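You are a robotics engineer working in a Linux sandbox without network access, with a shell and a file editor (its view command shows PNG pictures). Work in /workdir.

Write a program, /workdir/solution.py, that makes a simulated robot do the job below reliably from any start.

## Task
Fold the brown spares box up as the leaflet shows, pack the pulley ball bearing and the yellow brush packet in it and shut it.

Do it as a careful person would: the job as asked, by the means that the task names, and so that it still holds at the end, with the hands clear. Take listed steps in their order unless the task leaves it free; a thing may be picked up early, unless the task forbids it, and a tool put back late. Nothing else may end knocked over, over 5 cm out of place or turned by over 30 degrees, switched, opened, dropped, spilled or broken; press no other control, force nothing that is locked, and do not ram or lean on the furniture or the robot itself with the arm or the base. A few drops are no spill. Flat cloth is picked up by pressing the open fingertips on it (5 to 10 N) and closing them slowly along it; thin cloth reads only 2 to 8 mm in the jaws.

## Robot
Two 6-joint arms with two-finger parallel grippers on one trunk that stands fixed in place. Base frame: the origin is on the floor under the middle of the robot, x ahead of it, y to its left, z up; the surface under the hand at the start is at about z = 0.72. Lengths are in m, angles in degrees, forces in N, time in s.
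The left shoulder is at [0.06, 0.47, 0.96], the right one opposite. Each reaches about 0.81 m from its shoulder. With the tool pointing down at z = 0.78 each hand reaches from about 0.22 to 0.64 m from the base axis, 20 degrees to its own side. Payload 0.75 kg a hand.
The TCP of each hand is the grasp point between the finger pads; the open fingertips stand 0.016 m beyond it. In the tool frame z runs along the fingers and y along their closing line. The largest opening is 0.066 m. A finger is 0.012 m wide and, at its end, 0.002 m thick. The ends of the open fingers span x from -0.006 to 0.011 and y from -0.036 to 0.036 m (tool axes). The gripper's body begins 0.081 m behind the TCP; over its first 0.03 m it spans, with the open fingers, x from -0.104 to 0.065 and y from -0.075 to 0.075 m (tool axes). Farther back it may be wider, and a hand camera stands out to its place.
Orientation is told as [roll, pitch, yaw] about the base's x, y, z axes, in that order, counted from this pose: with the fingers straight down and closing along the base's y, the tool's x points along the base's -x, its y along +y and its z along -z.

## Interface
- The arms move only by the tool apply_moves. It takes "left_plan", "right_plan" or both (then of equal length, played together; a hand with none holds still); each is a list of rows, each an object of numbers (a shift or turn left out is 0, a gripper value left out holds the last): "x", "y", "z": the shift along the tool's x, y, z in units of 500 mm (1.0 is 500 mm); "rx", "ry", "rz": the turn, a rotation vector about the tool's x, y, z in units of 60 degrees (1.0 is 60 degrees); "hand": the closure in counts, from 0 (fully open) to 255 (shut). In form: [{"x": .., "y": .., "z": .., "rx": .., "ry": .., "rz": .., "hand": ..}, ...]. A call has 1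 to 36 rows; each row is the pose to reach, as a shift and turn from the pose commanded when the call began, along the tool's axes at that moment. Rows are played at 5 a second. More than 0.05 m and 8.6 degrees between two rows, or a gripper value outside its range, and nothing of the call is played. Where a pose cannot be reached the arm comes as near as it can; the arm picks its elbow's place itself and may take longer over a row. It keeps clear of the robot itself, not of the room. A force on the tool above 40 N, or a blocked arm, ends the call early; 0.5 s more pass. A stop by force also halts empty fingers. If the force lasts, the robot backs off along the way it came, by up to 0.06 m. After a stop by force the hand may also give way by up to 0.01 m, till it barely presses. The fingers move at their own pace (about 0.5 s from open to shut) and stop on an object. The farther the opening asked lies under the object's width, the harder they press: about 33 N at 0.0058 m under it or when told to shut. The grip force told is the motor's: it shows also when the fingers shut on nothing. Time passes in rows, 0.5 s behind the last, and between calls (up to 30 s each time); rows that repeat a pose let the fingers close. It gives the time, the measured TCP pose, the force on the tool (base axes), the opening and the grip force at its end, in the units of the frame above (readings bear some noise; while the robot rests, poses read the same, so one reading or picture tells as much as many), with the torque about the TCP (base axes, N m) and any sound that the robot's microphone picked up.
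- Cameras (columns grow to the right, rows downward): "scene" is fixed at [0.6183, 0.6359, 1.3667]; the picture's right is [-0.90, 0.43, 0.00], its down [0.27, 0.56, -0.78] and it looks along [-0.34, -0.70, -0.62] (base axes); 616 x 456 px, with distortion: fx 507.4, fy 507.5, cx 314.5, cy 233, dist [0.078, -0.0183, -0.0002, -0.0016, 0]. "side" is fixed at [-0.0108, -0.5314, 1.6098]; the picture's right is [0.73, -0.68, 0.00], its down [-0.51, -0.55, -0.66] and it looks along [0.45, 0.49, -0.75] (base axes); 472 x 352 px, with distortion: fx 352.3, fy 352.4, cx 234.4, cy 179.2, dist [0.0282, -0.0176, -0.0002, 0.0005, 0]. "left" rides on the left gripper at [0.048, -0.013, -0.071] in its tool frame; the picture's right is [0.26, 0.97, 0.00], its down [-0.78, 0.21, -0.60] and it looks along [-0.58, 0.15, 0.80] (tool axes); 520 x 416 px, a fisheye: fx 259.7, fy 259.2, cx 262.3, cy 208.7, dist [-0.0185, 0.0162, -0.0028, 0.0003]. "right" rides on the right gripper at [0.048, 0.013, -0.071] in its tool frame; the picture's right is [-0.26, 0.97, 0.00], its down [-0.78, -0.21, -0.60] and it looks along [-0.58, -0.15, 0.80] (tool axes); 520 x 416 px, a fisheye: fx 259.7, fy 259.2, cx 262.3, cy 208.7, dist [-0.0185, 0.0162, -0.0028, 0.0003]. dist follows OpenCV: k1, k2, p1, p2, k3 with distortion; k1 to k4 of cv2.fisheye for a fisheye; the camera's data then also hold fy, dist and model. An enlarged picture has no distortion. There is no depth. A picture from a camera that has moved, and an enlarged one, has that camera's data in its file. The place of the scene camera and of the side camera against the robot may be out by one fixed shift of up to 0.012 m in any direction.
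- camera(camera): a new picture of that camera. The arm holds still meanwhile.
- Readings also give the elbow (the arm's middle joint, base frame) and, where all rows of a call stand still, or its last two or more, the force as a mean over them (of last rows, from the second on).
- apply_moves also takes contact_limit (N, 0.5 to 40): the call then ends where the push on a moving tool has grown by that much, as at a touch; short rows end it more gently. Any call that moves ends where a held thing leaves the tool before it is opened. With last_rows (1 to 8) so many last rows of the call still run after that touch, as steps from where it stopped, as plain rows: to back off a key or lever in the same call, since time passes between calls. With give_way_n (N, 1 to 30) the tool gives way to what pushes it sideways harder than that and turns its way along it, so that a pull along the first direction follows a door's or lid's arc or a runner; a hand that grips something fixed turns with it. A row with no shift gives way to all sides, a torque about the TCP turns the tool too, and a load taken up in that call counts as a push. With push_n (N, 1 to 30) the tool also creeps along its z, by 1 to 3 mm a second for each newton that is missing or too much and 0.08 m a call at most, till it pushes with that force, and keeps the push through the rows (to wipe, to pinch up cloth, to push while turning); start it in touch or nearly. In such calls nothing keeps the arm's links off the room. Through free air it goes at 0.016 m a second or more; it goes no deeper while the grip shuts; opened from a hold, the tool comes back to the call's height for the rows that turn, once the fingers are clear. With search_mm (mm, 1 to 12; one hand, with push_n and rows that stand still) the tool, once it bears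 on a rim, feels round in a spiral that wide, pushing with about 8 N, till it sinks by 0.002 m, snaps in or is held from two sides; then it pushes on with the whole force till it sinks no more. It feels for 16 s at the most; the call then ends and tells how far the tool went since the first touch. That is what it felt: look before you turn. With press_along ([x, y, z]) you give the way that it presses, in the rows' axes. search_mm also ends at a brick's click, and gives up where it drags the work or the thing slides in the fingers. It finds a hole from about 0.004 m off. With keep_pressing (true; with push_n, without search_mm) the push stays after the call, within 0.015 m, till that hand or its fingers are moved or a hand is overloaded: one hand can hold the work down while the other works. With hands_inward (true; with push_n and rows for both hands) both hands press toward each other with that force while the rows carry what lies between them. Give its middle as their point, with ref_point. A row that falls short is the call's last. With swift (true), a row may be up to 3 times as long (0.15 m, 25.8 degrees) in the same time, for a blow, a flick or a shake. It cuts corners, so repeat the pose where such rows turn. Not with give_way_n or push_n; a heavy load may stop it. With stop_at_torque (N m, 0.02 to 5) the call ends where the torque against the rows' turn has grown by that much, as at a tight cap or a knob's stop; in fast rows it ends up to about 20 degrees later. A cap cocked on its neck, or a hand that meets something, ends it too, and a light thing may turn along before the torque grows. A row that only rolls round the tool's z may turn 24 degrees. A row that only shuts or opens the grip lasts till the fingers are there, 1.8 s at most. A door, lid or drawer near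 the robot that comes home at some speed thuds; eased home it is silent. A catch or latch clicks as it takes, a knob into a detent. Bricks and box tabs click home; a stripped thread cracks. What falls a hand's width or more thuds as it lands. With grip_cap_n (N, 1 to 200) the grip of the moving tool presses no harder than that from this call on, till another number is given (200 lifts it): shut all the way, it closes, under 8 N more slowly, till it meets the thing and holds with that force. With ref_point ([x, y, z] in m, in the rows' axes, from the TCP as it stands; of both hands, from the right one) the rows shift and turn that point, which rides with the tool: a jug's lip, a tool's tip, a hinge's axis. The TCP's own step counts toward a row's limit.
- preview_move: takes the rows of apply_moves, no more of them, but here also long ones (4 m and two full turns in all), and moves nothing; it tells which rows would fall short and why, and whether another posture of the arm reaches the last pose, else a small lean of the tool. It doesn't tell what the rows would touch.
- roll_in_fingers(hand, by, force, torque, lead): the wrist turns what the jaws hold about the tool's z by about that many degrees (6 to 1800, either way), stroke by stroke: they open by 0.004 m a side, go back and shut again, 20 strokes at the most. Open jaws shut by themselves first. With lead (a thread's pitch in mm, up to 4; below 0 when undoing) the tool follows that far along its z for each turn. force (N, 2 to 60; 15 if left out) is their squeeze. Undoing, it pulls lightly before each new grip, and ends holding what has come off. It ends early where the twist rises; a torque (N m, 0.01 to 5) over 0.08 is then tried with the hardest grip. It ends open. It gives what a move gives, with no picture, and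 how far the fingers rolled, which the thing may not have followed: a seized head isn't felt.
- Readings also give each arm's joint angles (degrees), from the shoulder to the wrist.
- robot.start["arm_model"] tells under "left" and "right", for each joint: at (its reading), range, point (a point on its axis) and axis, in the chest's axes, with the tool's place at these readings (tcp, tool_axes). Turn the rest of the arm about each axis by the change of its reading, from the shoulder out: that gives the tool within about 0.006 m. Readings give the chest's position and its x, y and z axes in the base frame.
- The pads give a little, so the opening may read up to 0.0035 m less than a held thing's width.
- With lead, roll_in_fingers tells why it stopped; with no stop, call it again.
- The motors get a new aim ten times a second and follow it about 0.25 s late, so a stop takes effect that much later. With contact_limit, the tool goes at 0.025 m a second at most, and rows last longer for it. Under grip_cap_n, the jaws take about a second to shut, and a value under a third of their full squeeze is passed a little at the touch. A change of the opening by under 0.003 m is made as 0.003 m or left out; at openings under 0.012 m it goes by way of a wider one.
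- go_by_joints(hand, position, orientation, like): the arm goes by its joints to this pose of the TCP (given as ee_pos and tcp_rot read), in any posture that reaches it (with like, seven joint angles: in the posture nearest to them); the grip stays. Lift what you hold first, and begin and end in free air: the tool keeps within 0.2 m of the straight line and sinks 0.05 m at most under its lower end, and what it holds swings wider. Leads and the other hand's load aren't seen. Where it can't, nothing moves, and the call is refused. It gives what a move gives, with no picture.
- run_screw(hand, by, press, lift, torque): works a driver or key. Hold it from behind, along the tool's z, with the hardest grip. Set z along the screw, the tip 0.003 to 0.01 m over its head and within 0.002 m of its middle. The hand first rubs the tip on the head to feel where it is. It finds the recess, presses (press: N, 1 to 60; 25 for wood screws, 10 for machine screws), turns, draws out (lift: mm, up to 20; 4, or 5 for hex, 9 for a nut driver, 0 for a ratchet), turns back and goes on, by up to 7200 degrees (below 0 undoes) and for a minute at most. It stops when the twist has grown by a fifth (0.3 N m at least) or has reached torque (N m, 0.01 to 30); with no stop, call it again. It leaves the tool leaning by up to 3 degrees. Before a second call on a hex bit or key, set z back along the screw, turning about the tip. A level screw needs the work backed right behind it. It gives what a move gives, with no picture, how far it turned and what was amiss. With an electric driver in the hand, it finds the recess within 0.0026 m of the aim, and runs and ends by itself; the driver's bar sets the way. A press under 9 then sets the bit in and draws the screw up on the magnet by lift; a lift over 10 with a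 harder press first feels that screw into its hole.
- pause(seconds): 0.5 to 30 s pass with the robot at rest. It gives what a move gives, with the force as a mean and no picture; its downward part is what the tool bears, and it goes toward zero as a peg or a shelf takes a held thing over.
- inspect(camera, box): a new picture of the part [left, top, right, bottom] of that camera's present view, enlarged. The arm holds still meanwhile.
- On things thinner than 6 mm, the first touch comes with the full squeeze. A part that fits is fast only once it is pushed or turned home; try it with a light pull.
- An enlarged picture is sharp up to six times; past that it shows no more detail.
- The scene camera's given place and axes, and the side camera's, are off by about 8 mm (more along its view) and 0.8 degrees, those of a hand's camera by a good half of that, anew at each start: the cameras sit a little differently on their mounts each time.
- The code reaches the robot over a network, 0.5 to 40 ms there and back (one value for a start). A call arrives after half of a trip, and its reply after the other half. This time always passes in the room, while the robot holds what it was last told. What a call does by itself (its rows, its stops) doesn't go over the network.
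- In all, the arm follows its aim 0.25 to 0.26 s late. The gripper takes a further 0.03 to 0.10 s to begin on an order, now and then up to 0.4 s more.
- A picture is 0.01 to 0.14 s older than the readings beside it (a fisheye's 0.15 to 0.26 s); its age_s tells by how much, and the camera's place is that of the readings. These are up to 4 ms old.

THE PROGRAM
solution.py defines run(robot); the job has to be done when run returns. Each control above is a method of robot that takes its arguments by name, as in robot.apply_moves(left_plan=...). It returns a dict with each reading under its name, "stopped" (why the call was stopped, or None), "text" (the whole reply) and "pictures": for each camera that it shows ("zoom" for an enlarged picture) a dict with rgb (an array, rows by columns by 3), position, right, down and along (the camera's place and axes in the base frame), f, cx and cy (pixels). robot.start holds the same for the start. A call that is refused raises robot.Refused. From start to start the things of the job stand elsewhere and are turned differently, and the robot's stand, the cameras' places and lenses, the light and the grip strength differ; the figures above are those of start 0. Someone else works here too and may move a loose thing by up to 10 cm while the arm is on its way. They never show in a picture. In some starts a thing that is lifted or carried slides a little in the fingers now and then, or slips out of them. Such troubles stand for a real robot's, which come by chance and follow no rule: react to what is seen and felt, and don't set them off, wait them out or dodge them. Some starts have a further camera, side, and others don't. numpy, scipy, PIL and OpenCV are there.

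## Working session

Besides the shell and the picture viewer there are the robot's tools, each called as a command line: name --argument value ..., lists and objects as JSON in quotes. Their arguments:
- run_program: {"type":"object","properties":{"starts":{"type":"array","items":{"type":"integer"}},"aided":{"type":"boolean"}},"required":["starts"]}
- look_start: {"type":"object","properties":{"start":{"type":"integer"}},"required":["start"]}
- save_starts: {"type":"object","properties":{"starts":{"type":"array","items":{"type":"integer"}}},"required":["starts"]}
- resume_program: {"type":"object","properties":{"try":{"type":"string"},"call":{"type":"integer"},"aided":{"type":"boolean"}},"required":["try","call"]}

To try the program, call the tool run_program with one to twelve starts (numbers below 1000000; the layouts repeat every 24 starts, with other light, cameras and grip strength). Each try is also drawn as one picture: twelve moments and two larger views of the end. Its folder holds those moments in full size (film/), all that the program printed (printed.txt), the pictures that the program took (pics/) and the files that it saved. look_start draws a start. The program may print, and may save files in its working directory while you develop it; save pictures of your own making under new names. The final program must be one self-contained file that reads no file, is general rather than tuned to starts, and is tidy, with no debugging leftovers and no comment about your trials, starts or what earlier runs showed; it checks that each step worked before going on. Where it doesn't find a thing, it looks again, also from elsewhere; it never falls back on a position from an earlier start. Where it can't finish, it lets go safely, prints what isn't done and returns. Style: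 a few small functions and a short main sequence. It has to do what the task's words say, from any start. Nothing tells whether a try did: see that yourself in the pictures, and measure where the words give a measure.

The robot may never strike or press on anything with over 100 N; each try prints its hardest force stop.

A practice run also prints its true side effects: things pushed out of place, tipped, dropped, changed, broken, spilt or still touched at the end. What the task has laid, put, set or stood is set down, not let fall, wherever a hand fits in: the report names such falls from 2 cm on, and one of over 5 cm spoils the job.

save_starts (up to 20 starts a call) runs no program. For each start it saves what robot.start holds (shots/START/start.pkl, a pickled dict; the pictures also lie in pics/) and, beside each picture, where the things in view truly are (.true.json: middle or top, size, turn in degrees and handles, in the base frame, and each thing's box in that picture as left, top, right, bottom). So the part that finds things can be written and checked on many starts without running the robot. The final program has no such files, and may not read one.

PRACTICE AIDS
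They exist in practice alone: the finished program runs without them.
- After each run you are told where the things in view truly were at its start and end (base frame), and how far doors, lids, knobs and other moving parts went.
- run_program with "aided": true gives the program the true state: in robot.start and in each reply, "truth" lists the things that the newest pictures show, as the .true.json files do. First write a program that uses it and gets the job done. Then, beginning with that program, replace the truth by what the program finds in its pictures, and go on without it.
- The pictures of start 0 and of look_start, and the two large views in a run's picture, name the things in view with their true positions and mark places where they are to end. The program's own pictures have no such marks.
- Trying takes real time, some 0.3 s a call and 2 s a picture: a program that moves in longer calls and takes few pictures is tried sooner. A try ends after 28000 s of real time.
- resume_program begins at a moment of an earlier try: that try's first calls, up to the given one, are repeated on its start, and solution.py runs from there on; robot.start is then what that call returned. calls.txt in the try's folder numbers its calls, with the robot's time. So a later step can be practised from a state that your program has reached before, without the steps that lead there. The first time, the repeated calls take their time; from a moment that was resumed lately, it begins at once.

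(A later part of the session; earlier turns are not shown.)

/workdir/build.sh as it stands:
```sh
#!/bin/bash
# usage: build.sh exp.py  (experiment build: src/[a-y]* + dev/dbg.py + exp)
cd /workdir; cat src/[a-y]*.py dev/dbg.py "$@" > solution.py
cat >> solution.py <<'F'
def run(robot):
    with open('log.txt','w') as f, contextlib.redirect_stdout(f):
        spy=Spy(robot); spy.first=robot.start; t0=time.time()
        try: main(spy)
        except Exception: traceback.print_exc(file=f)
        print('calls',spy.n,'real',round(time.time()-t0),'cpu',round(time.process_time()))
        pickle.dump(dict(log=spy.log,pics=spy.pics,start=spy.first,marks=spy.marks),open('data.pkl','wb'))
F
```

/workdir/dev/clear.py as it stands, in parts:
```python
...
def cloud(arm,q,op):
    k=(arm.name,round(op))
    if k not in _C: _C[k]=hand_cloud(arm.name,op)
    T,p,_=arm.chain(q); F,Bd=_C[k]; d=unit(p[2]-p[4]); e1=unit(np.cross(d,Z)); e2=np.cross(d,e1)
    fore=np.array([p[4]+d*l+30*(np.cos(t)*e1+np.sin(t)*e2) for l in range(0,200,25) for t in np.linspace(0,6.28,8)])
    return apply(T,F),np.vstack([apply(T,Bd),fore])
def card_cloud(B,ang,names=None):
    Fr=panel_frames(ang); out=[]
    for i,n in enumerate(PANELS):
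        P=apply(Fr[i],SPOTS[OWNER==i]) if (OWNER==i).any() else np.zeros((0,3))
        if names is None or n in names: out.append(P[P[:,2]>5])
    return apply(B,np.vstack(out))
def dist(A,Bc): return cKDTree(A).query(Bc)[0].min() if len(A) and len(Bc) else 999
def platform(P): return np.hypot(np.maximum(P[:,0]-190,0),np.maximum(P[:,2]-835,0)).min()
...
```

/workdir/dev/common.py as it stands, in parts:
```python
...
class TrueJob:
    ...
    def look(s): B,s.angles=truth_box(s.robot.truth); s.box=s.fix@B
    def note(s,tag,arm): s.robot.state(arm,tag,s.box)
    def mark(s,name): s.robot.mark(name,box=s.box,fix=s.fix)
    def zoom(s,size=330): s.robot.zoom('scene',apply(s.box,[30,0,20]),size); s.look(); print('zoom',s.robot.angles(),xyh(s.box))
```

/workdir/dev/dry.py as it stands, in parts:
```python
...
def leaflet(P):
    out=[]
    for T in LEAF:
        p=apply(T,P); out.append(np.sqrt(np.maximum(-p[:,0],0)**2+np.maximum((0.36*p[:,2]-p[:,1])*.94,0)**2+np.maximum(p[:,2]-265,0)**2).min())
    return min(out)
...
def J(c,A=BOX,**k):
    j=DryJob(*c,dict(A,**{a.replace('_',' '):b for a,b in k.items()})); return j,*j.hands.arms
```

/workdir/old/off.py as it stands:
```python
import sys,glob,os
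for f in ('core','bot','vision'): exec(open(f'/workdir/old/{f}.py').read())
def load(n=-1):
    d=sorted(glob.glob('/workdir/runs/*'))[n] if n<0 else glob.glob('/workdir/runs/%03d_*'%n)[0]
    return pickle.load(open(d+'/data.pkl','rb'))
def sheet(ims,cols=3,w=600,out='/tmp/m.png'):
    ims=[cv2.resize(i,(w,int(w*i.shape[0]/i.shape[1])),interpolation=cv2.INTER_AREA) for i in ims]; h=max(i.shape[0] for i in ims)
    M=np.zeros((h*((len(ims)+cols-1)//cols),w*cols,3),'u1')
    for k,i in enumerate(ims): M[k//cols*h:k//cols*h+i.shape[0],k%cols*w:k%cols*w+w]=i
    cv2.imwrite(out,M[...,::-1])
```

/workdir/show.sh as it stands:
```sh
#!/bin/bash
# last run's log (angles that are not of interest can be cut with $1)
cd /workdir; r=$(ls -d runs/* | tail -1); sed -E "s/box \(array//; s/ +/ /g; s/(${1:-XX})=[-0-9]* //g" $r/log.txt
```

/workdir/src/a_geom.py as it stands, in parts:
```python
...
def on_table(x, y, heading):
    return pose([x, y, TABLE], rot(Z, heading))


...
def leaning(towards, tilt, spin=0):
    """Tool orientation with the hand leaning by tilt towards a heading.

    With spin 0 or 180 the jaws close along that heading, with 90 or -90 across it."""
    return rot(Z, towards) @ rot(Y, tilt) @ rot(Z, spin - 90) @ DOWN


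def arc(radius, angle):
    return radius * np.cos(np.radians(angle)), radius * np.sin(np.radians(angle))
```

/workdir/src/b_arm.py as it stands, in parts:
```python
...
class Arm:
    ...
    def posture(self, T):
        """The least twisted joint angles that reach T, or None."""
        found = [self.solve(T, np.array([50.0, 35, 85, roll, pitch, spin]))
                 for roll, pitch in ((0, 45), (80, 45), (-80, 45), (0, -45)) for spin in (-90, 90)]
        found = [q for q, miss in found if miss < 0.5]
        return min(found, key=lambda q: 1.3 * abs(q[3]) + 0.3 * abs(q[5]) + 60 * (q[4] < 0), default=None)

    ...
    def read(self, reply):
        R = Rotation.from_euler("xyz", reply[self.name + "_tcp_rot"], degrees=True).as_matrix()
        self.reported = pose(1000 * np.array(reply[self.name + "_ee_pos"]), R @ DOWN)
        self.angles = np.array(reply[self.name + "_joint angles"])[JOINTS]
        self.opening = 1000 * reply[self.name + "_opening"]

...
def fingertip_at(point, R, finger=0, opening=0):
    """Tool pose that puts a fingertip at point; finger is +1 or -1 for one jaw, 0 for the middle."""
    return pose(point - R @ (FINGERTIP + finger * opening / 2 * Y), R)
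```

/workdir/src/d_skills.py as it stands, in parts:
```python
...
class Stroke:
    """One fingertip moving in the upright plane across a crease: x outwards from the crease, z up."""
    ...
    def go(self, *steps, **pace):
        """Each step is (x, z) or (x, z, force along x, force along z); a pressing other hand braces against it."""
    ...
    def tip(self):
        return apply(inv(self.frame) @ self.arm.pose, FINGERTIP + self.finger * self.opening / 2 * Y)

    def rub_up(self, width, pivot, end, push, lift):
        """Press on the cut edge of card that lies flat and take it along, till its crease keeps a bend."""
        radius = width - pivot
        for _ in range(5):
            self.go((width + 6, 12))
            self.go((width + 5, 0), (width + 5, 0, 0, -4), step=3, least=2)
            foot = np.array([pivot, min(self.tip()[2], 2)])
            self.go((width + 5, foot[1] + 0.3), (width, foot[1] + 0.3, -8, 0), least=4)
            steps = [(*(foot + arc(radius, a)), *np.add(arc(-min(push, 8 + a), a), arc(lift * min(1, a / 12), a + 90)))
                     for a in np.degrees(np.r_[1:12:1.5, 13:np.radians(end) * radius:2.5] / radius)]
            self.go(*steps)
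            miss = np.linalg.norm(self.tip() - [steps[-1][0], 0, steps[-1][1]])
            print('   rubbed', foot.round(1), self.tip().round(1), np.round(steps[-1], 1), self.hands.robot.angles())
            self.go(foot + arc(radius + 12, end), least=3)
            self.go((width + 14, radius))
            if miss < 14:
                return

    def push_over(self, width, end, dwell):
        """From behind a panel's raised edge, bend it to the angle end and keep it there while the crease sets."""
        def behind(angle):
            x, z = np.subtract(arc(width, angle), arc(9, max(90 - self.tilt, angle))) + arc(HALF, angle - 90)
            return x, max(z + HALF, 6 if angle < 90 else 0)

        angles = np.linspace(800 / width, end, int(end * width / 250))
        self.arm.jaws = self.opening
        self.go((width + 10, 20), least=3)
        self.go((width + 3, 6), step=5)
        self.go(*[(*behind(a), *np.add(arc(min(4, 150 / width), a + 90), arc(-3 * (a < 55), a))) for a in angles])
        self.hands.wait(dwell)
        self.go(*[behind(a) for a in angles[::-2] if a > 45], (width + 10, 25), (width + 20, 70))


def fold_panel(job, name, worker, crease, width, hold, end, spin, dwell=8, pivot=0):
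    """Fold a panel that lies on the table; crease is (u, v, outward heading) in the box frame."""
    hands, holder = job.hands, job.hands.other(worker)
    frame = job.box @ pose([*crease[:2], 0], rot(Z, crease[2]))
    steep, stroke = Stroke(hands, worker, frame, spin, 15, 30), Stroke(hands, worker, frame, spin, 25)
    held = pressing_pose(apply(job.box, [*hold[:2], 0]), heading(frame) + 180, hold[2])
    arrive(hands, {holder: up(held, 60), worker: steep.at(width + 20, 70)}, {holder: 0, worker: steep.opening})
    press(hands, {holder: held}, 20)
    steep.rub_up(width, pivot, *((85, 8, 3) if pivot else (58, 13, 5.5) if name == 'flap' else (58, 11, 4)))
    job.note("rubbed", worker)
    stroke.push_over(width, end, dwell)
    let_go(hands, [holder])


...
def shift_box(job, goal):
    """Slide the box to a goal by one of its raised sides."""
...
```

View /workdir/start0/pics/000_scene.png

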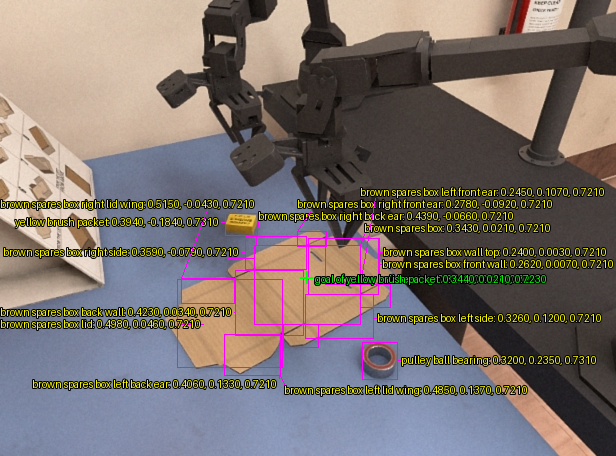

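```bash
cd /workdir && ls; ls runs/003_start1/ runs/003_start1/pics | head -40; ls runs/049_start3 runs/049_start3/pics; cat runs/049_start3/log.txt; cat runs/048_start3/log.txt
```

```text
build.sh
dev
mont.py
old
pics
runs
shots
show.sh
solution.py
src
start0
runs/003_start1/:
calls.txt
film
film.png
pics
printed.txt
solution.py

runs/003_start1/pics:
000_left.json
000_left.png
000_right.json
000_right.png
000_scene.json
000_scene.png
000_side.json
000_side.png
001_zoom.json
001_zoom.png
002_zoom.json
002_zoom.png
003_zoom.json
003_zoom.png
004_zoom.json
004_zoom.png
005_zoom.json
005_zoom.png
runs/049_start3:
calls.txt
data.pkl
film
film.png
log.txt
printed.txt
solution.py
#586 dwell tip [-63.   5.  38.] on lid [63. -2.] [90, 93, 91, 88, 88, 90, 90, 89, 90] [ 0. -0.  4.] [306. -13.  77.] 0
#587 up8 tip [-58.   2.  47.] on lid [61. -2.] [86, 89, 90, 88, 88, 89, 89, 89, 90] [-1. -0. -5.] [306. -13.  77.] 0
#588 up tip [-54.  -3. 178.] on lid [163.  29.] [52, 56, 90, 88, 88, 88, 89, 89, 90] [-1. -1. -6.] [306. -14.  77.] 0
#589 end tip [-56.  -4. 185.] on lid [170.  28.] [52, 56, 90, 88, 88, 88, 89, 89, 90] [-1. -0. -4.] [306. -14.  77.] 0
calls 589 real 171 cpu 1
#568 90 67 0 66 fz -7 tip [-56.   4.  66.] on lid [61. -2.] [91, 67, 82, 87, 88, 90, 90, 89, 90] [-12. -10.   4.] [308. -12.  78.] 0
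#569 90 68 0 54 fz -7 tip [-57.   4.  65.] on lid [62. -2.] [89, 69, 94, 87, 88, 90, 90, 89, 90] [-10. -10.   3.] [306. -14.  77.] 0
#571 90 73 -2 54 fz -3 tip [-55.   5.  57.] on lid [61. -1.] [85, 80, 95, 87, 88, 89, 90, 89, 90] [20. 14.  6.] [306. -14.  77.] 0
#573 90 78 -2 54 fz -5 tip [-58.   1.  56.] on lid [61. -1.] [88, 79, 94, 87, 88, 89, 90, 89, 90] [ 2. -1.  7.] [308. -14.  77.] 0
MARK in call 573
#574 90 78 0 66 fz -3 tip [-53.   1.  53.] on lid [57. -1.] [87, 82, 92, 87, 88, 89, 90, 89, 90] [-12. -13.  -1.] [308. -14.  77.] 0
#575 90 80 12 66 fz -1 tip [-59.   5.  51.] on lid [60. -2.] [90, 83, 95, 87, 88, 90, 90, 89, 90] [-14. -13.  -5.] [306. -14.  77.] 0
#577 90 84 15 66 fz -2 tip [-62.   4.  49.] on lid [62. -2.] [91, 83, 95, 87, 88, 90, 90, 89, 90] [-12. -11.  -4.] [306. -14.  77.] 0
#579 90 88 15 66 fz -1 tip [-62.   4.  42.] on lid [62. -2.] [90, 90, 92, 87, 88, 90, 90, 89, 90] [7. 5. 3.] [306. -13.  77.] 0
#581 90 92 15 66 fz -0 tip [-63.   4.  40.] on lid [63. -2.] [91, 92, 92, 87, 88, 90, 90, 89, 90] [-3. -4.  4.] [306. -13.  77.] 0
MARK pressed call 581
#582 dwell tip [-63.   4.  39.] on lid [62. -2.] [90, 93, 92, 87, 88, 90, 90, 89, 90] [-3. -2.  3.] [306. -13.  77.] 0
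#583 slack tip [-63.   4.  39.] on lid [63. -2.] [90, 93, 92, 87, 88, 90, 90, 89, 90] [-3.  1.  4.] [306. -13.  77.] 0
#584 up8 tip [-58.   3.  47.] on lid [61. -2.] [86, 89, 91, 87, 88, 89, 90, 89, 90] [ 1.  2. -5.] [306. -12.  77.] 0
#585 up tip [-56.  -2. 178.] on lid [162.  33.] [52, 55, 91, 87, 88, 89, 89, 89, 90] [-1. -1. -7.] [306. -13.  77.] 0
#586 end tip [-57.  -3. 183.] on lid [167.  32.] [52, 55, 91, 87, 88, 89, 89, 89, 90] [-4. -4. -3.] [306. -13.  77.] 0
zoom front=89 rim=80 inner=98 back=52 lid=55 flap=91 LS=89 LFE=90 LBE=89 LW=87 RS=90 RFE=90 RBE=89 RW=88 [306.5 -13.2  77.2]
calls 587 real 50 cpu 1ls: cannot access 'runs/049_start3/pics': No such file or directory
```

```bash
cd /workdir && ls pics | head -80; cat mont.py; python mont.py pics/leaf_m.png 2 800 runs/003_start1/pics/00[1-4]_zoom.png
```

```text
import sys
from PIL import Image, ImageDraw
def mont(files,out,cols=3,w=None):
    ims=[Image.open(f).convert('RGB') for f in files]
    if w is None: w=max(i.width for i in ims)
    ims=[i.resize((w,int(i.height*w/i.width)),Image.LANCZOS) for i in ims]
    h=max(i.height for i in ims)
    rows=(len(ims)+cols-1)//cols
    M=Image.new('RGB',(w*cols,h*rows))
    for k,(i,f) in enumerate(zip(ims,files)):
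        d=ImageDraw.Draw(i); d.rectangle([0,0,min(w,7*len(f[-30:])),12],fill=(0,0,0)); d.text((2,0),f[-30:],fill=(255,255,0))
        M.paste(i,((k%cols)*w,(k//cols)*h))
    M.save(out)
if __name__=='__main__':
    mont(sys.argv[4:],sys.argv[1],int(sys.argv[2]),int(sys.argv[3]) or None)
```

View /workdir/pics/leaf_m.png

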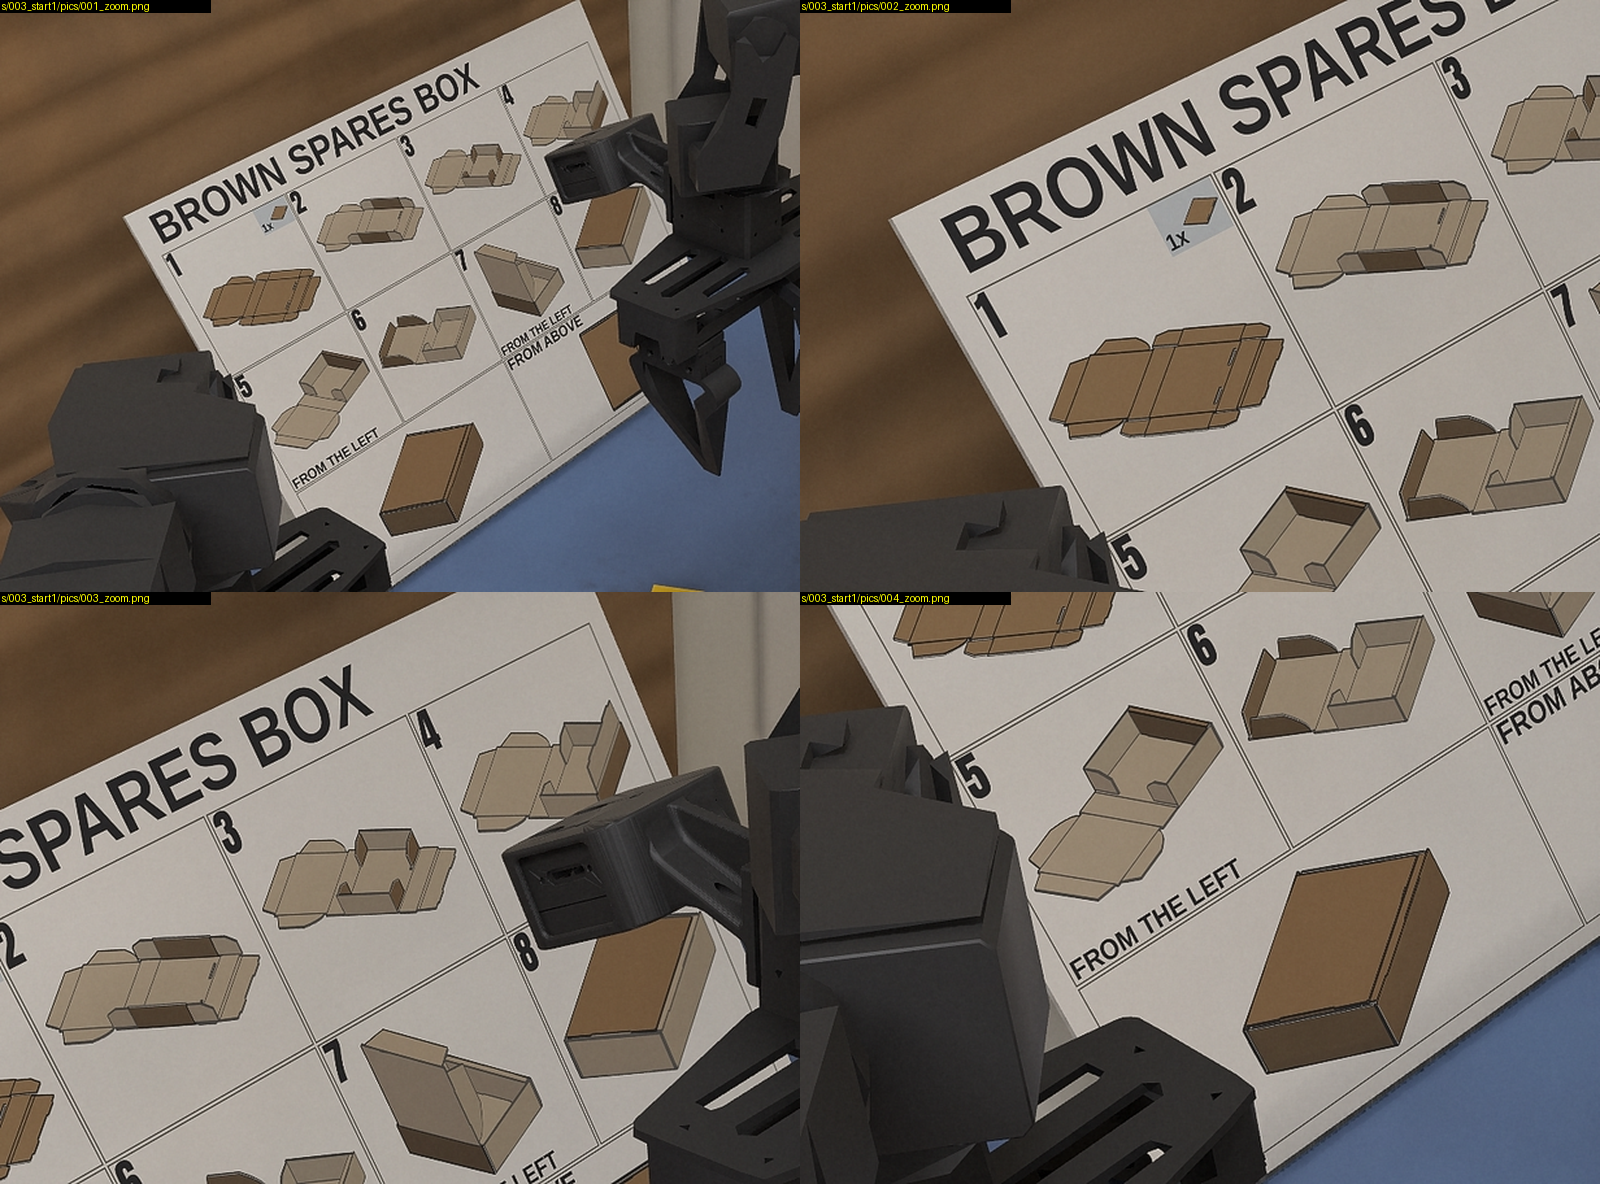

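```bash
cd /workdir && for r in 033 034 035 036 037; do echo == $r; sed -E "s/box \(array//; s/ +/ /g; s/(LBE|RBE|LFE|RFE|front|rim|inner|LS|RS)=[-0-9]* //g" runs/${r}_start3/log.txt | grep -v pinch | head -24; done; cat dev/e17.py; cat dev/dry.py
```

```text
== 033
zoom [274.2 80.7 -11.8]
 rubbed True [47.] [ 4.1 -26.2 22.4] [[21.5 24.6 -8.2 -6. ]]
 rubbed True [47.] [ 2.6 -28.9 21.3] [[21.5 24.1 -8.2 -6. ]]
 rubbed True [62.] [24.2 -2.1 17.9] [[15. 29.7 -6.7 -7.7]]
 rubbed False [62.] [14.2 -7.4 20.4] [[15. 29.2 -6.7 -7.7]]
#270 rubbed r err [ 1.3 -0.3 -3.9] F [ 8. 14. -6.] op 50.5 RW=27 ([281., 84., -12.]), 0)
#276 rw r err [-1.4 -0.7 -1. ] F [ 6. 10. -7.] op 50.5 RW=99 ([282., 84., -12.]), 0)
 rubbed True [47.] [-20. 24.9 17.5] [[21.5 22.7 -8.2 -6. ]]
 rubbed True [47.] [-19.8 25.5 17.5] [[21.5 23.2 -8.2 -6. ]]
 rubbed True [29.] [13.4 7.6 9.8] [[27.6 15.4 -9.5 -3.5]]
 rubbed True [47.] [-22.3 25. 18.9] [[21.5 23.2 -8.2 -6. ]]
 rubbed True [47.] [-20.2 24.8 17.5] [[21.5 23.2 -8.2 -6. ]]
#323 rubbed l err [ 1.6 2.2 -2.2] F [15. -6. -6.] op 50.2 RW=99 ([281., 83., -12.]), 0)
#329 lw l err [-0.3 1. -1.5] F [10. -3. -5.] op 50.2 RW=98 ([281., 83., -12.]), 0)
zoom RW=98 [336.5 -22.1 85.2]
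 rubbed True [30.] [ 2.7 12.1 17. ] [[27. 15.5 -9.5 -3.6]]
 rubbed True [30.] [ 2.9 12.7 15.7] [[27. 15. -9.5 -3.6]]
 rubbed True [30.] [ 2.5 12.3 16.6] [[27. 15.1 -9.5 -3.6]]
 rubbed True [30.] [ 3.3 12.3 17.2] [[27. 15.5 -9.5 -3.6]]
 rubbed True [30.] [ 3.2 13. 15.7] [[27. 15.2 -9.5 -3.6]]
#378 rubbed l err [ 0.2 -1.5 0.2] F [-6. -8. -8.] op 50.2 flap=0 RW=98 ([349., -28., 89.]), 0)
#384 flap l err [-0.8 0.1 1.5] F [-4. -7. -6.] op 50.2 flap=0 RW=98 ([350., -26., 89.]), 0)
MARK flap call 384
grip 50.9 0 -0.7870390233247804
== 034
trial 10 9 1
 table -0.1 z-0.2 a0.4 rel -1.8 -1.9 y0 F 14 11; z1.7 a3.5 rel -2.1 -1.6 y1 F 8 -9; z3.6 a7.0 rel -2.4 -1.4 y2 F 9 -11; z4.9 a9.5 rel -2.7 -1.3 y2 F 9 -12; z6.1 a11.6 rel -2.6 -1.1 y2 F 9 -11; z7.4 a14.3 rel -3.0 -1.0 y2 F 7 -12; z15.5 a0.5 rel -22.6 13.9 y12 F 0 -8;
trial 25 9 1
 table 0.2 z0.9 a0.5 rel -2.3 -0.9 y-0 F 18 14; z2.5 a3.2 rel -2.6 -0.6 y-0 F 9 -9; z4.2 a7.7 rel -2.6 -1.1 y0 F 9 -10; z6.6 a11.4 rel -3.0 -0.4 y1 F 10 -10; z11.8 a1.1 rel -20.1 10.1 y12 F 1 -6;
trial 40 9 1
 table 0.4 * call 423 stopped stopped in row 6 (left hand): the force on the tool passed its limit at 40 N (the readings are from after the stop); the commanded pose is now the measured one
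Traceback (most recent call last):
 File "solution.py", line 795, in run
 try: main(spy)
 ~~~~^^^^^
 File "solution.py", line 786, in main
 s.go((w,0,-push,-2),least=6); say()
 ~~~~^^^^^^^^^^^^^^^^^^^^^^^^
 File "solution.py", line 559, in go
 self.hands.play({self.arm: commands})
 ~~~~~~~~~~~~~~~^^^^^^^^^^^^^^^^^^^^^^
 File "solution.py", line 288, in play
 raise Trouble(stopped)
<run_path>.Trouble: stopped in row 6 (left hand): the force on the tool passed its limit at 40 N (the readings are from after the stop); the commanded pose is now the measured one
calls 423 real 33 cpu 1
== 035
 rubbed [ 0. -0.2586493] [-3.5 20.2 23.1] [ 15.9 26.4 -10.8 -12.2] RW=98
 rubbed [ 0. -0.34664025] [-4.7 19.7 23. ] [ 15.9 26.3 -10.8 -12.2] RW=98
 rubbed [ 0. -0.37029754] [-3.7 19.8 23. ] [ 15.9 26.2 -10.8 -12.2] RW=98
 rubbed [ 0. -0.49428454] [-3. 20.8 22.3] [ 15.9 26.1 -10.8 -12.2] flap=1 RW=98
 rubbed [ 0. -0.4392935] [-4.1 20. 23.6] [ 15.9 26.2 -10.8 -12.2] RW=98
#432 rubbed l err [-0.7 -1.1 1.9] F [-6. -9. -7.] op 26.0 RW=98 ([366., -36., 97.]), 0)
#438 flap l err [1.3 0.4 1.4] F [-5. -6. -6.] op 50.0 RW=98 ([366., -36., 97.]), 0)
zoom RW=98 [275.2 79.7 -11.8]
 * call 451 stopped stopped in row 5 (left hand): the arm was blocked (hand on something outside); the commanded pose is now the measured one
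Traceback (most recent call last):
 File "solution.py", line 786, in run
 try: main(spy)
 ~~~~^^^^^
 File "solution.py", line 781, in main
 fold_panel(job,'left wing',L,(168,77,90),31.6,(160,-20,32),155,0); job.look(); job.note('lw',L)
 ~~~~~~~~~~^^^^^^^^^^^^^^^^^^^^^^^^^^^^^^^^^^^^^^^^^^^^^^^^^^^^^^^
 File "solution.py", line 609, in fold_panel
 steep.rub_up(width, pivot, 85 if pivot else 62)
 ~~~~~~~~~~~~^^^^^^^^^^^^^^^^^^^^^^^^^^^^^^^^^^^
 File "solution.py", line 578, in rub_up
 self.go(*steps)
 ~~~~~~~^^^^^^^^
 File "solution.py", line 563, in go
 self.hands.play(commands)
== 036
trial 15 12 3
 table -0.3 a0.0 (-0.6 -1.7 2) F 17 7 9; a0.2 (-1.4 -0.9 2) F 14 -2 -8; a2.7 (-1.3 -0.9 2) F 15 -3 -10; a6.7 (-1.1 -1.2 2) F 16 -2 -10; a7.9 (-1.9 -0.7 2) F 16 -2 -9; a8.8 (-1.8 -0.6 2) F 18 -2 -8; a9.6 (-1.8 -1.0 2) F 16 -2 -7; a10.3 (-1.9 -0.7 3) F 17 -2 -7;
trial 15 6 3
 table -0.1 a-0.0 (-1.0 -0.9 1) F 14 8 8; a0.4 (-1.2 -0.9 1) F 7 -1 -8; a5.7 (-1.0 -0.9 -3) F 10 1 -10; a9.2 (-0.9 -0.8 -3) F 7 -2 -10; a11.8 (-1.3 -0.5 -3) F 10 -1 -10; a13.4 (-1.0 -0.8 -3) F 9 -1 -11; a15.1 (-1.4 -1.0 -2) F 8 -2 -11; a0.6 (-20.5 15.5 5) F 1 1 -5;
trial 15 13 3
 table -0.1 a0.6 (-1.0 -1.9 1) F 16 7 7; a0.8 (-2.4 -0.9 0) F 13 -7 -9; a7.6 (-2.3 -0.7 0) F 16 -4 -11; a9.3 (-2.4 -0.9 1) F 16 -3 -10; a9.7 (-2.3 -1.2 1) F 15 -5 -9; a12.6 (-2.3 -0.6 0) F 14 -7 -10; a14.7 (-1.8 -0.5 0) F 14 -6 -11; a19.1 (-1.7 -0.6 1) F 16 -3 -10;
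trial 38 9 4
 table 0.1 a11.2 (-4.3 -6.2 2) F 12 4 9; a17.4 (-6.7 -7.1 4) F 7 -2 -10; a23.0 (-7.8 -6.0 4) F 5 -7 -11; a31.3 (-8.9 -5.1 3) F 4 -8 -10; a38.0 (-12.5 -4.6 8) F 3 -8 -11;
trial 38 13 4
 table 0.2 a24.1 (-13.3 -8.0 7) F 7 4 5; a38.1 (-17.9 -4.9 12) F 5 -1 -9; a43.6 (-18.1 -3.8 12) F 3 -7 -13; a47.1 (-18.5 -2.1 13) F 4 -3 -10;
calls 453 real 121 cpu 2
== 037
 rubbed [0. 0.1] [-7.3 19.1 25.6] [ 17.2 25.9 -11.8 -7.8] flap=6 RW=98
 rubbed [ 0. -0.2] [ 2.8 12.5 22.9] [ 17.2 25.6 -11.8 -7.8] flap=84 RW=98
 rubbed [ 0. -0.4] [ 2.3 15.9 20.1] [ 17.2 25.4 -11.8 -7.8] flap=84 RW=98
 rubbed [ 0. -0.2] [ 1.9 16.1 21. ] [ 17.2 25.6 -11.8 -7.8] flap=86 RW=98
 rubbed [ 0. -0.2] [ 2.1 15.9 21.1] [ 17.2 25.6 -11.8 -7.8] flap=87 RW=98
#432 rubbed l err [-0.4 -0.8 1.5] F [-5. -9. -5.] op 30.0 flap=47 RW=98 ([351., -27., 90.]), 0)
#438 flap l err [1.4 0.7 0.3] F [-5. -7. -6.] op 50.0 flap=103 RW=98 ([351., -26., 90.]), 0)
zoom flap=103 RW=98 [271.2 82.7 -11.8]
 rubbed [ 0. -0.2] [-29.5 29.8 21.5] [18. 25.8 -9.6 -6.8] flap=103 LW=6 RW=98
 rubbed [ 0. -0.3] [-16.2 19.9 23.1] [18. 25.7 -9.6 -6.8] flap=103 LW=131 RW=98
 rubbed [0 2] [-30.2 28.9 26.1] [18. 28. -9.6 -6.8] flap=103 LW=75 RW=98
 rubbed [ 0. -0.4] [-28.8 28.2 23.8] [18. 25.6 -9.6 -6.8] flap=103 LW=81 RW=98
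 rubbed [0 2] [-28.7 29.1 22.6] [18. 28. -9.6 -6.8] flap=103 LW=81 RW=98
#477 rubbed l err [ 0.1 0.2 -0.7] F [15. -5. -6.] op 30.0 flap=103 LW=74 RW=98 ([275., 83., -12.]), 0)
#483 lw l err [-1.9 1.3 -2.2] F [ 9. -3. -6.] op 50.0 flap=103 LW=100 RW=98 ([275., 83., -12.]), 0)
zoom flap=103 LW=100 RW=98 [335.5 -20.1 84.2]
MARK packed call 491
calls 491 real 300 cpu 4
def main(robot):
    job=TrueJob(robot,33,'packed'); h=hands=job.hands; L,R=h.arms
    w=31; name='flap'; W,H=L,R
    frame=job.box@pose([213.5,0,0]); held=pressing_pose(apply(job.box,[130,-35,0]),heading(frame)+180,28)
    arrive(h,{H:up(held,60),W:Stroke(h,W,frame,0,15).at(w+20,70)},{H:0,W:36}); press(h,{H:held},20)
    for tilt,push,across,hold in ((15,12,3,1),(15,6,3,0),(15,13,3,0),(38,9,4,0),(38,13,4,0)):
        job.look(); frame=job.box@pose([213.5,0,0]); s=Stroke(h,W,frame,0,tilt,36); print('trial',tilt,push,across); ref=[]
        def say():
            job.look(); a=job.angles[name]; t=apply(inv(job.box@pose([213.5,0,0]))@frame,s.tip()); p=rot(Y,a)@(t-[0,0,1.5])-[w,0,0]; ref.append(p); f=frame[:3,:3].T@robot.last['left_force']
            print('  a%.1f (%.1f %.1f %.0f) F %.0f %.0f %.0f'%(a,p[0],p[2],p[1],*f),end=';'); return p[0]<ref[0][0]-5
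        s.go((w+6,12)); s.go((w+4,0),(w+4,0,0,-4),step=3,least=2); z0=s.tip()[2]; print(' table',z0.round(1),end='')
        s.go((w+4,z0+.5),(w,z0+.5,-min(push,8),0),least=4); say()
        for z in (2.5,5,6.5) if hold else (3,6,7.5,9,10.5,12,14):
            a=np.degrees(z/w); s.go((*np.add(arc(w,a),(0,z0)),*np.add(arc(-push,a),arc(across*min(1,a/14),a+90))),least=2)
            if say(): break
        else:
            if hold:
                robot.inspect(camera='left',box=[230,150,360,254])
                for k in range(4):
                    h.wait(2); say()
        s.go((w+8,20),least=3); print()
    s.go((w+20,70)); let_go(h,[H])
exec(open('/workdir/dev/off.py').read()); exec(open('/workdir/dev/clear.py').read())
_cmd=Arm.command
def _c(self,q,force):
    T=_cmd(self,q,force); return (q.copy(),T)
Arm.command=_c
LEAF=[inv(on_table(*c)) for c in((435,-228,-73),(500,-220,-80),(550,-210,-93),(585,-50,-85),(590,-115,-94),(615,10,-90),(600,60,-46))]
def leaflet(P):
    out=[]
    for T in LEAF:
        p=apply(T,P); out.append(np.sqrt(np.maximum(-p[:,0],0)**2+np.maximum((0.36*p[:,2]-p[:,1])*.94,0)**2+np.maximum(p[:,2]-265,0)**2).min())
    return min(out)
class DryHands(Hands):
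    def __init__(s,job):
        st=start(3); s.job=job; s.left,s.right=s.arms=Arm(st,'left'),Arm(st,'right'); s.clear(); s.every=3; s.where=0; s.clicks=0
        for a in s.arms: a.angles=PARK.copy(); a.reset(None); a.sent=(PARK,None); a.unsure=False
    def clear(s): s.m=dict(hands=999,platform=999,leaflet=999,limit=999,q4=999,reach=0,table=999,card=999); s.rows=0
    def wait(s,t): s.rows+=5*t
    def picture(s,arm): pass
    def play(s,commands,**kw):
        if not any(commands.values()): return
        n=max(map(len,commands.values())); s.rows+=n+3; m=s.m
        for i in sorted(set(range(0,n,s.every))|{n-1}):
            for a,c in commands.items(): a.sent=c[min(i,len(c)-1)]; a.angles=a.sent[0]; a.opening=a.jaws
            C=[cloud(a,a.angles,a.jaws) for a in s.arms]; A=[np.vstack(c) for c in C]
            m['hands']=min(m['hands'],dist(A[0][::2],A[1][::2])); card=card_cloud(s.job.box,s.job.angles) if s.job.angles else []
            for a,P,c in zip(s.arms,A,C):
                if a not in commands: continue
                m['platform']=min(m['platform'],platform(P)); lf=leaflet(P); s.where=(a.name[0],round(s.rows/5),a.forward(a.angles)[:3,3].round().tolist()) if lf<m['leaflet'] else s.where; m['leaflet']=min(m['leaflet'],lf); m['limit']=min(m['limit'],margin(a,a.angles))
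                m['table']=min(m['table'],c[1][:,2].min()-720); m['card']=min(m['card'],dist(card,c[1]))
                p=a.chain(a.angles)[1]; m['reach']=max(m['reach'],np.linalg.norm(p[4]-p[1]))
                if a.goal[2,3]<760: m['q4']=min(m['q4'],abs(a.angles[4]))
class DryJob:
    def __init__(s,x,y,psi,angles={}): s.box=on_table(x,y,psi); s.angles=dict(angles); s.hands=DryHands(s)
    def note(s,*a): pass
    def look(s,*a,**k): pass
    def run(s,f,*a,tag='',**k):
        s.hands.clear()
        try: f(s,*a,**k); e=''
        except Trouble as t: e=str(t)
        print('%-14s'%(tag or f.__name__),' '.join('%s=%.0f'%kv for kv in s.hands.m.items()),'t=%.0f'%(s.hands.rows/5),s.hands.where if s.hands.m['leaflet']<30 else '',e)
Stroke.tip=lambda s: apply(inv(s.frame)@s.arm.goal,FINGERTIP+s.finger*s.opening/2*Y)
BOX={'left side':88,'right side':88,'left front ear':90,'right front ear':90,'left back ear':90,'right back ear':90,'front':90,'rim':80,'inner':100}
def J(c,A=BOX,**k):
    j=DryJob(*c,dict(A,**{a.replace('_',' '):b for a,b in k.items()})); return j,*j.hands.arms
```

```bash
cd /workdir
python - <<'E'
import re
s=open('src/d_skills.py').read()
a=s.index('    def rub_up('); b=s.index('    def push_over(')
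s=s[:a]+'''    def rub_up(self, width, pivot, end, push, lift):
        """Press on the cut edge of card that lies on the table and take it along, so that its crease keeps a bend."""
        radius = width - pivot
        self.go((width + 6, 12))
        self.go((width + 5, 0), (width + 5, 0, 0, -4), step=3, least=2)
        foot = np.array([pivot, min(self.tip()[2], 2)])
        self.go((width + 5, foot[1] + 0.5), (width, foot[1] + 0.5, -min(push, 8), 0), least=4)
        angles = np.degrees(np.r_[1:12:1.5, 13:np.radians(end) * radius:2.5] / radius)
        self.go(*[(*(foot + arc(radius, a)), *np.add(arc(-min(push, 8 + a), a), arc(lift * min(1, a / 12), a + 90)))
                  for a in angles])
        print('   rubbed', foot.round(1), self.tip().round(1), (foot + arc(radius, angles[-1])).round(1), self.hands.robot.angles())
        self.go(foot + arc(radius + 12, end), least=3)
        self.go((width + 14, radius))

'''+s[b:]
a=s.index('    steep.rub_up('); b=s.index('    stroke.push_over(')
s=s[:a]+'''    for _ in range(3):
        steep.rub_up(width, pivot, *((85, 8, 3) if pivot else (30, 13, 5.5) if name == 'flap' else (30, 11, 4)))
        Stroke(hands, worker, frame, spin, 25, 30).rub_up(width, pivot, 58, 5, 3)
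        job.look()
        job.note("rubbed", worker)
        if job.angles[name] > 18:
            break
'''+s[b:]
open('src/d_skills.py','w').write(s)
E
cat > dev/e23.py <<'E'
def main(robot):
    job=TrueJob(robot,33,'packed'); h=hands=job.hands; L,R=h.arms
    shift_box(job,on_table(275,80,-12)); job.zoom()
    fold_panel(job,'left wing',L,(168,77,90),31.6,(160,-20,32),152,0); job.look(); job.note('lw',L)
    shift_box(job,on_table(335,-25,85)); job.zoom(); job.mark('wings')
    fold_panel(job,'flap',L,(213.5,5,0),31,(124,-25,28),100,0,dwell=0); job.look(); job.note('flap',L)
    shift_box(job,on_table(305,0,80)); job.zoom(); job.mark('set')
E
./build.sh dev/common.py dev/e23.py
```

```text
(no output)
```

resume_program --try "033_start3" --call 400 --aided true

```text
start 3: the program ran to its end; ended at 958 s after 72 calls; force stops 0; side effects: none; picture: runs/050_start3/film.png
truly, at the start (base frame, m): brown spares box middle [0.324, -0.033, 0.721], turned -92.0 degrees; pulley ball bearing middle [0.393, 0.183, 0.731], turned 169.0 degrees; brown spares box inside top [0.325, -0.033, 0.723], turned -92.0 degrees; yellow brush packet middle [0.416, -0.233, 0.731], turned -55.0 degrees; brown spares box right back ear middle [0.401, -0.136, 0.721], turned to 0.0 degrees (shut 90.0, open 0.0); brown spares box right side middle [0.32, -0.134, 0.721], turned to 0.0 degrees (shut 90.0, open 0.0); brown spares box right lid wing middle [0.48, -0.129, 0.721], turned to 0.0 degrees (shut 90.0, open 0.0); brown spares box left side middle [0.327, 0.068, 0.721], turned to 0.0 degrees (shut 90.0, open 0.0); brown spares box right front ear middle [0.238, -0.131, 0.721], turned to -0.0 degrees (shut 90.0, open 0.0); brown spares box left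 back ear middle [0.407, 0.065, 0.721], turned to 0.0 degrees (shut 90.0, open 0.0); brown spares box back wall middle [0.405, -0.035, 0.721], turned to -0.0 degrees (shut 90.0, open 0.0); brown spares box left front ear middle [0.244, 0.071, 0.721], turned to -0.0 degrees (shut 90.0, open 0.0); brown spares box lid middle [0.481, -0.038, 0.721], turned to -0.0 degrees (shut 90.0, open 0.0); brown spares box left lid wing middle [0.486, 0.053, 0.721], turned to 0.0 degrees (shut 90.0, open 0.0); brown spares box front wall middle [0.242, -0.03, 0.721], turned to -0.0 degrees (shut 90.0, open 0.0); brown spares box wall top middle [0.219, -0.03, 0.721], turned to -0.0 degrees (shut 90.0, open 0.0)
truly, at the end (base frame, m): brown spares box middle [0.31, 0.0, 0.721], turned -9.0 degrees; pulley ball bearing middle [0.278, 0.007, 0.734], turned 159.0 degrees; brown spares box inside top [0.31, 0.002, 0.723], turned -9.0 degrees; yellow brush packet middle [0.344, -0.001, 0.734], turned -99.0 degrees; brown spares box right side middle [0.39, -0.013, 0.741], turned to 89.9 degrees (shut 90.0, open 0.0); brown spares box right front ear middle [0.357, -0.067, 0.741], turned to 89.5 degrees (shut 90.0, open 0.0); brown spares box wall top middle [0.3, -0.058, 0.761], turned to 80.4 degrees (shut 90.0, open 0.0); brown spares box inner wall middle [0.301, -0.054, 0.742], turned to 98.4 degrees (shut 90.0, open 0.0); brown spares box right back ear middle [0.378, 0.048, 0.741], turned to 90.0 degrees (shut 90.0, open 0.0); brown spares box front wall middle [0.3, -0.061, 0.741], turned to 89.3 degrees (shut 90.0, open 0.0); brown spares box left front ear middle [0.243, -0.048, 0.741], turned to 89.5 degrees (shut 90.0, open 0.0); brown spares box back wall middle [0.323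, 0.08, 0.722], turned to 0.1 degrees (shut 90.0, open 0.0); brown spares box left back ear middle [0.261, 0.068, 0.741], turned to 87.1 degrees (shut 90.0, open 0.0); brown spares box left side middle [0.229, 0.014, 0.741], turned to 89.1 degrees (shut 90.0, open 0.0); brown spares box right lid wing middle [0.41, 0.145, 0.736], turned to 98.4 degrees (shut 90.0, open 0.0); brown spares box lid middle [0.336, 0.155, 0.722], turned to 0.0 degrees (shut 90.0, open 0.0)
truly, parts that move: brown spares box right back ear turns from 90 (shut) to 0 (open) degrees: 0 at the start, -29.4 to 151.7 on the way, 90 at the end; brown spares box right side turns from 90 (shut) to 0 (open) degrees: 0 at the start, 0 to 146.8 on the way, 89.9 at the end; brown spares box right lid wing turns from 90 (shut) to 0 (open) degrees: 0 at the start, 0 to 166 on the way, 98.4 at the end; brown spares box left side turns from 90 (shut) to 0 (open) degrees: 0 at the start, 0 to 143.8 on the way, 89.1 at the end; brown spares box right front ear turns from 90 (shut) to 0 (open) degrees: -0 at the start, -29.4 to 151.6 on the way, 89.5 at the end; brown spares box left back ear turns from 90 (shut) to 0 (open) degrees: 0 at the start, -22.1 to 150.1 on the way, 87.1 at the end; brown spares box back wall turns from 90 (shut) to 0 (open) degrees: -0 at the start, -0.2 to 1 on the way, 0.1 at the end; brown spares box left front ear turns from 90 (shut) to 0 (open) degrees: -0 at the start, -22.1 to 150.2 on the way, 89.5 at the end
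```

```bash
cd /workdir && ./show.sh 'LBE|RBE|LFE|RFE|front|rim|inner|LS|RS' | grep -v pinch
```

```text
zoom flap=0 RW=98 [269.2 82.7 -11.8]
 rubbed [ 0. -0.1] [-31.1 28.5 18. ] [27.9 14.8] flap=0 RW=98
 rubbed [0. 0.5] [-7. 14.6 24.2] [18. 26.5] flap=0 LW=1 RW=98
#421 rubbed l err [ 1.4 0.7 -1.3] F [13. -4. -6.] op 30.0 flap=0 LW=1 RW=98 ([273., 83., -12.]), 0)
 rubbed [ 0. -0.7] [28.7 -0.3 8.9] [27.9 14.2] flap=1 LW=16 RW=98
 rubbed [ 0. -0.3] [11.6 3.7 22.6] [18. 25.7] flap=1 LW=68 RW=98
#433 rubbed l err [ 1.8 0.9 -1.2] F [14. -4. -7.] op 30.0 flap=1 LW=32 RW=98 ([273., 83., -12.]), 0)
#439 lw l err [ 0.4 -1.5 -1. ] F [12. -5. -6.] op 50.0 flap=1 LW=96 RW=98 ([274., 83., -12.]), 0)
zoom flap=1 LW=96 RW=98 [336.5 -20.1 85.2]
MARK wings call 446
 rubbed [ 0. -0.8] [26.3 1.6 11.2] [27.2 14.1] flap=21 LW=96 RW=98
 rubbed [0. 0.3] [13.6 2.2 25.4] [17.2 26.1] flap=62 LW=96 RW=98
#460 rubbed l err [-0.8 -0.3 0.1] F [-4. -8. -7.] op 30.0 flap=28 LW=96 RW=98 ([341., -21., 85.]), 0)
#465 flap l err [-0.1 0.4 0.1] F [-3. -5. -6.] op 50.0 flap=49 LW=96 RW=98 ([341., -21., 85.]), 0)
zoom flap=49 LW=96 RW=98 [306.5 -0.2 81.2]
MARK set call 472
calls 472 real 204 cpu 8
```

```bash
cd /workdir && cat dev/clear.py dev/off.py; cat > /tmp/t1.py <<'E'
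exec(open('/workdir/dev/dry.py').read())
j,L,R=J((305,0,80),left_wing=97,right_wing=97,flap=49)
for hs in(90,-90):
  for u,tilt in((-15,40),(-30,40),(-40,45)):
    T=j.box@fingertip_at(np.array([u,-82,27]),leaning(180,tilt,hs)); q=R.posture(T)
    if q is None: print(hs,u,'no'); continue
    c=np.vstack(cloud(R,q,3)); c=c[c[:,2]>775]
    print(hs,u,tilt,q.round(),[round(dist(card_cloud(j.box,dict(j.angles,back=b,lid=l)),c)) for b,l in((75,35),(90,28),(90,36),(90,42),(90,48),(90,55))],round(leaflet(c)),round(platform(c)))
E
python /tmp/t1.py
```

```text
from scipy.spatial import cKDTree
def _box(x,y,z,d=8):
    g=np.stack(np.meshgrid(*[np.linspace(a,b,max(2,int((b-a)/d)+2)) for a,b in(x,y,z)],indexing='ij'),-1); m=np.ones(g.shape[:3],bool); m[1:-1,1:-1,1:-1]=False; return g[m]
def hand_cloud(name,op):
    s=-1 if name=='left' else 1
    F=[]
    for sg in(1,-1):
        for d in np.arange(0,98,4.):
            for x in np.linspace(max(-4-.32*d,-27),min(8+.3*d,27),5):
                for y in(min(.1*d,7),min(2+.36*d,25)): F.append([x,sg*(op/2+y),16-d])
    a=np.linspace(0,6.28,14); W=[[36*np.cos(t),36*np.sin(t),z] for t in a for z in np.arange(-225,-149,12)]
    return np.array(F),np.vstack([_box((-22,22),(-75,75),(-111,-81)),_box((-45,12),(-24,24),(-150,-111)),_box((-122,-45),(-24,24),(-152,-102)),_box((20,65),(s*13-12,s*13+12),(-108,-78)),W])
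_C={}
def cloud(arm,q,op):
    k=(arm.name,round(op))
    if k not in _C: _C[k]=hand_cloud(arm.name,op)
    T,p,_=arm.chain(q); F,Bd=_C[k]; d=unit(p[2]-p[4]); e1=unit(np.cross(d,Z)); e2=np.cross(d,e1)
    fore=np.array([p[4]+d*l+30*(np.cos(t)*e1+np.sin(t)*e2) for l in range(0,200,25) for t in np.linspace(0,6.28,8)])
    return apply(T,F),np.vstack([apply(T,Bd),fore])
def card_cloud(B,ang,names=None):
    Fr=panel_frames(ang); out=[]
    for i,n in enumerate(PANELS):
        P=apply(Fr[i],SPOTS[OWNER==i]) if (OWNER==i).any() else np.zeros((0,3))
        if names is None or n in names: out.append(P[P[:,2]>5])
    return apply(B,np.vstack(out))
def dist(A,Bc): return cKDTree(A).query(Bc)[0].min() if len(A) and len(Bc) else 999
def platform(P): return np.hypot(np.maximum(P[:,0]-190,0),np.maximum(P[:,2]-835,0)).min()
def margin(arm,q): return min((q-arm.limits[0]).min(),(arm.limits[1]-q).min())
import sys,glob,os,pickle,json,time
for f in sorted(glob.glob('/workdir/src/[a-y]*.py'))+['/workdir/dev/dbg.py']: exec(compile(open(f).read(),f,'exec'))
def rundir(n=-1): return sorted(glob.glob('/workdir/runs/*'))[n] if n<0 else glob.glob('/workdir/runs/%03d_*'%n)[0]
def load(n=-1): return pickle.load(open(rundir(n)+'/data.pkl','rb'))
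def start(s): return pickle.load(open(f'/workdir/shots/{s}/start.pkl','rb'))
def sheet(ims,cols=3,w=600,out='/tmp/m.png'):
    ims=[cv2.resize(i,(w,int(w*i.shape[0]/i.shape[1])),interpolation=cv2.INTER_AREA if i.shape[1]>w else cv2.INTER_CUBIC) for i in ims]; h=max(i.shape[0] for i in ims)
    M=np.zeros((h*((len(ims)+cols-1)//cols),w*cols,3),'u1')
    for k,i in enumerate(ims): M[k//cols*h:k//cols*h+i.shape[0],k%cols*w:k%cols*w+w]=i
    cv2.imwrite(out,M[...,::-1])
def overlay(pic,C,ang,f=None,k=2):
    im=cv2.resize(pic['rgb'],None,fx=k,fy=k,interpolation=cv2.INTER_CUBIC); F=panel_frames(ang)
    for u in anyproject(pic,C,placed(F[OWNER],SPOTS)): cv2.circle(im,tuple(((u+.5)*k).astype(int).clip(-9999,9999).tolist()),1,(255,255,255),-1)
    if f:
        for u in f['pixels']: cv2.circle(im,tuple(((u+.5)*k).astype(int).tolist()),2,(0,255,0),-1)
    return im
def trace(run,first,calls,name,frame,off=(0,0,0),cal=21):
    """tip positions (tool point off) in a frame for calls of a resumed run"""
    d=load(run); a=Arm.__new__(Arm); a.__dict__.update([x for x in pickle.loads(list(load(cal)['marks'].values())[-1])['arms'] if x['name']==name][0])
    for c in calls:
        l=d['log'][c-first]
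        if name+'_opening' in l:
            a.read(l); G=a.forward(l['plan'][name][0]+a.offset); print(c,apply(inv(frame)@a.pose,FINGERTIP+off).round(1),apply(inv(frame)@G,FINGERTIP+off).round(1),(frame[:3,:3].T@l[name+'_force']).round(),a.angles.round())
90 -15 40 [ 45.  41. 101.  82.  22.  71.] [15, 15, 15, 11, 3, 2] 77 102
90 -30 40 [ 44.  39. 104.  86.  22.  66.] [16, 16, 16, 16, 12, 4] 71 99
90 -40 45 [ 42.  40. 109. 104.  27.  46.] [13, 13, 13, 13, 13, 11] 57 96
-90 -15 40 [  46.   41.  101.   80.   22. -107.] [16, 16, 16, 10, 3, 2] 85 102
-90 -30 40 [  44.   39.  104.   84.   22. -112.] [16, 16, 16, 16, 8, 7] 73 100
-90 -40 45 [  42.   39.  108.  102.   26. -132.] [14, 14, 14, 14, 14, 8] 60 97
```

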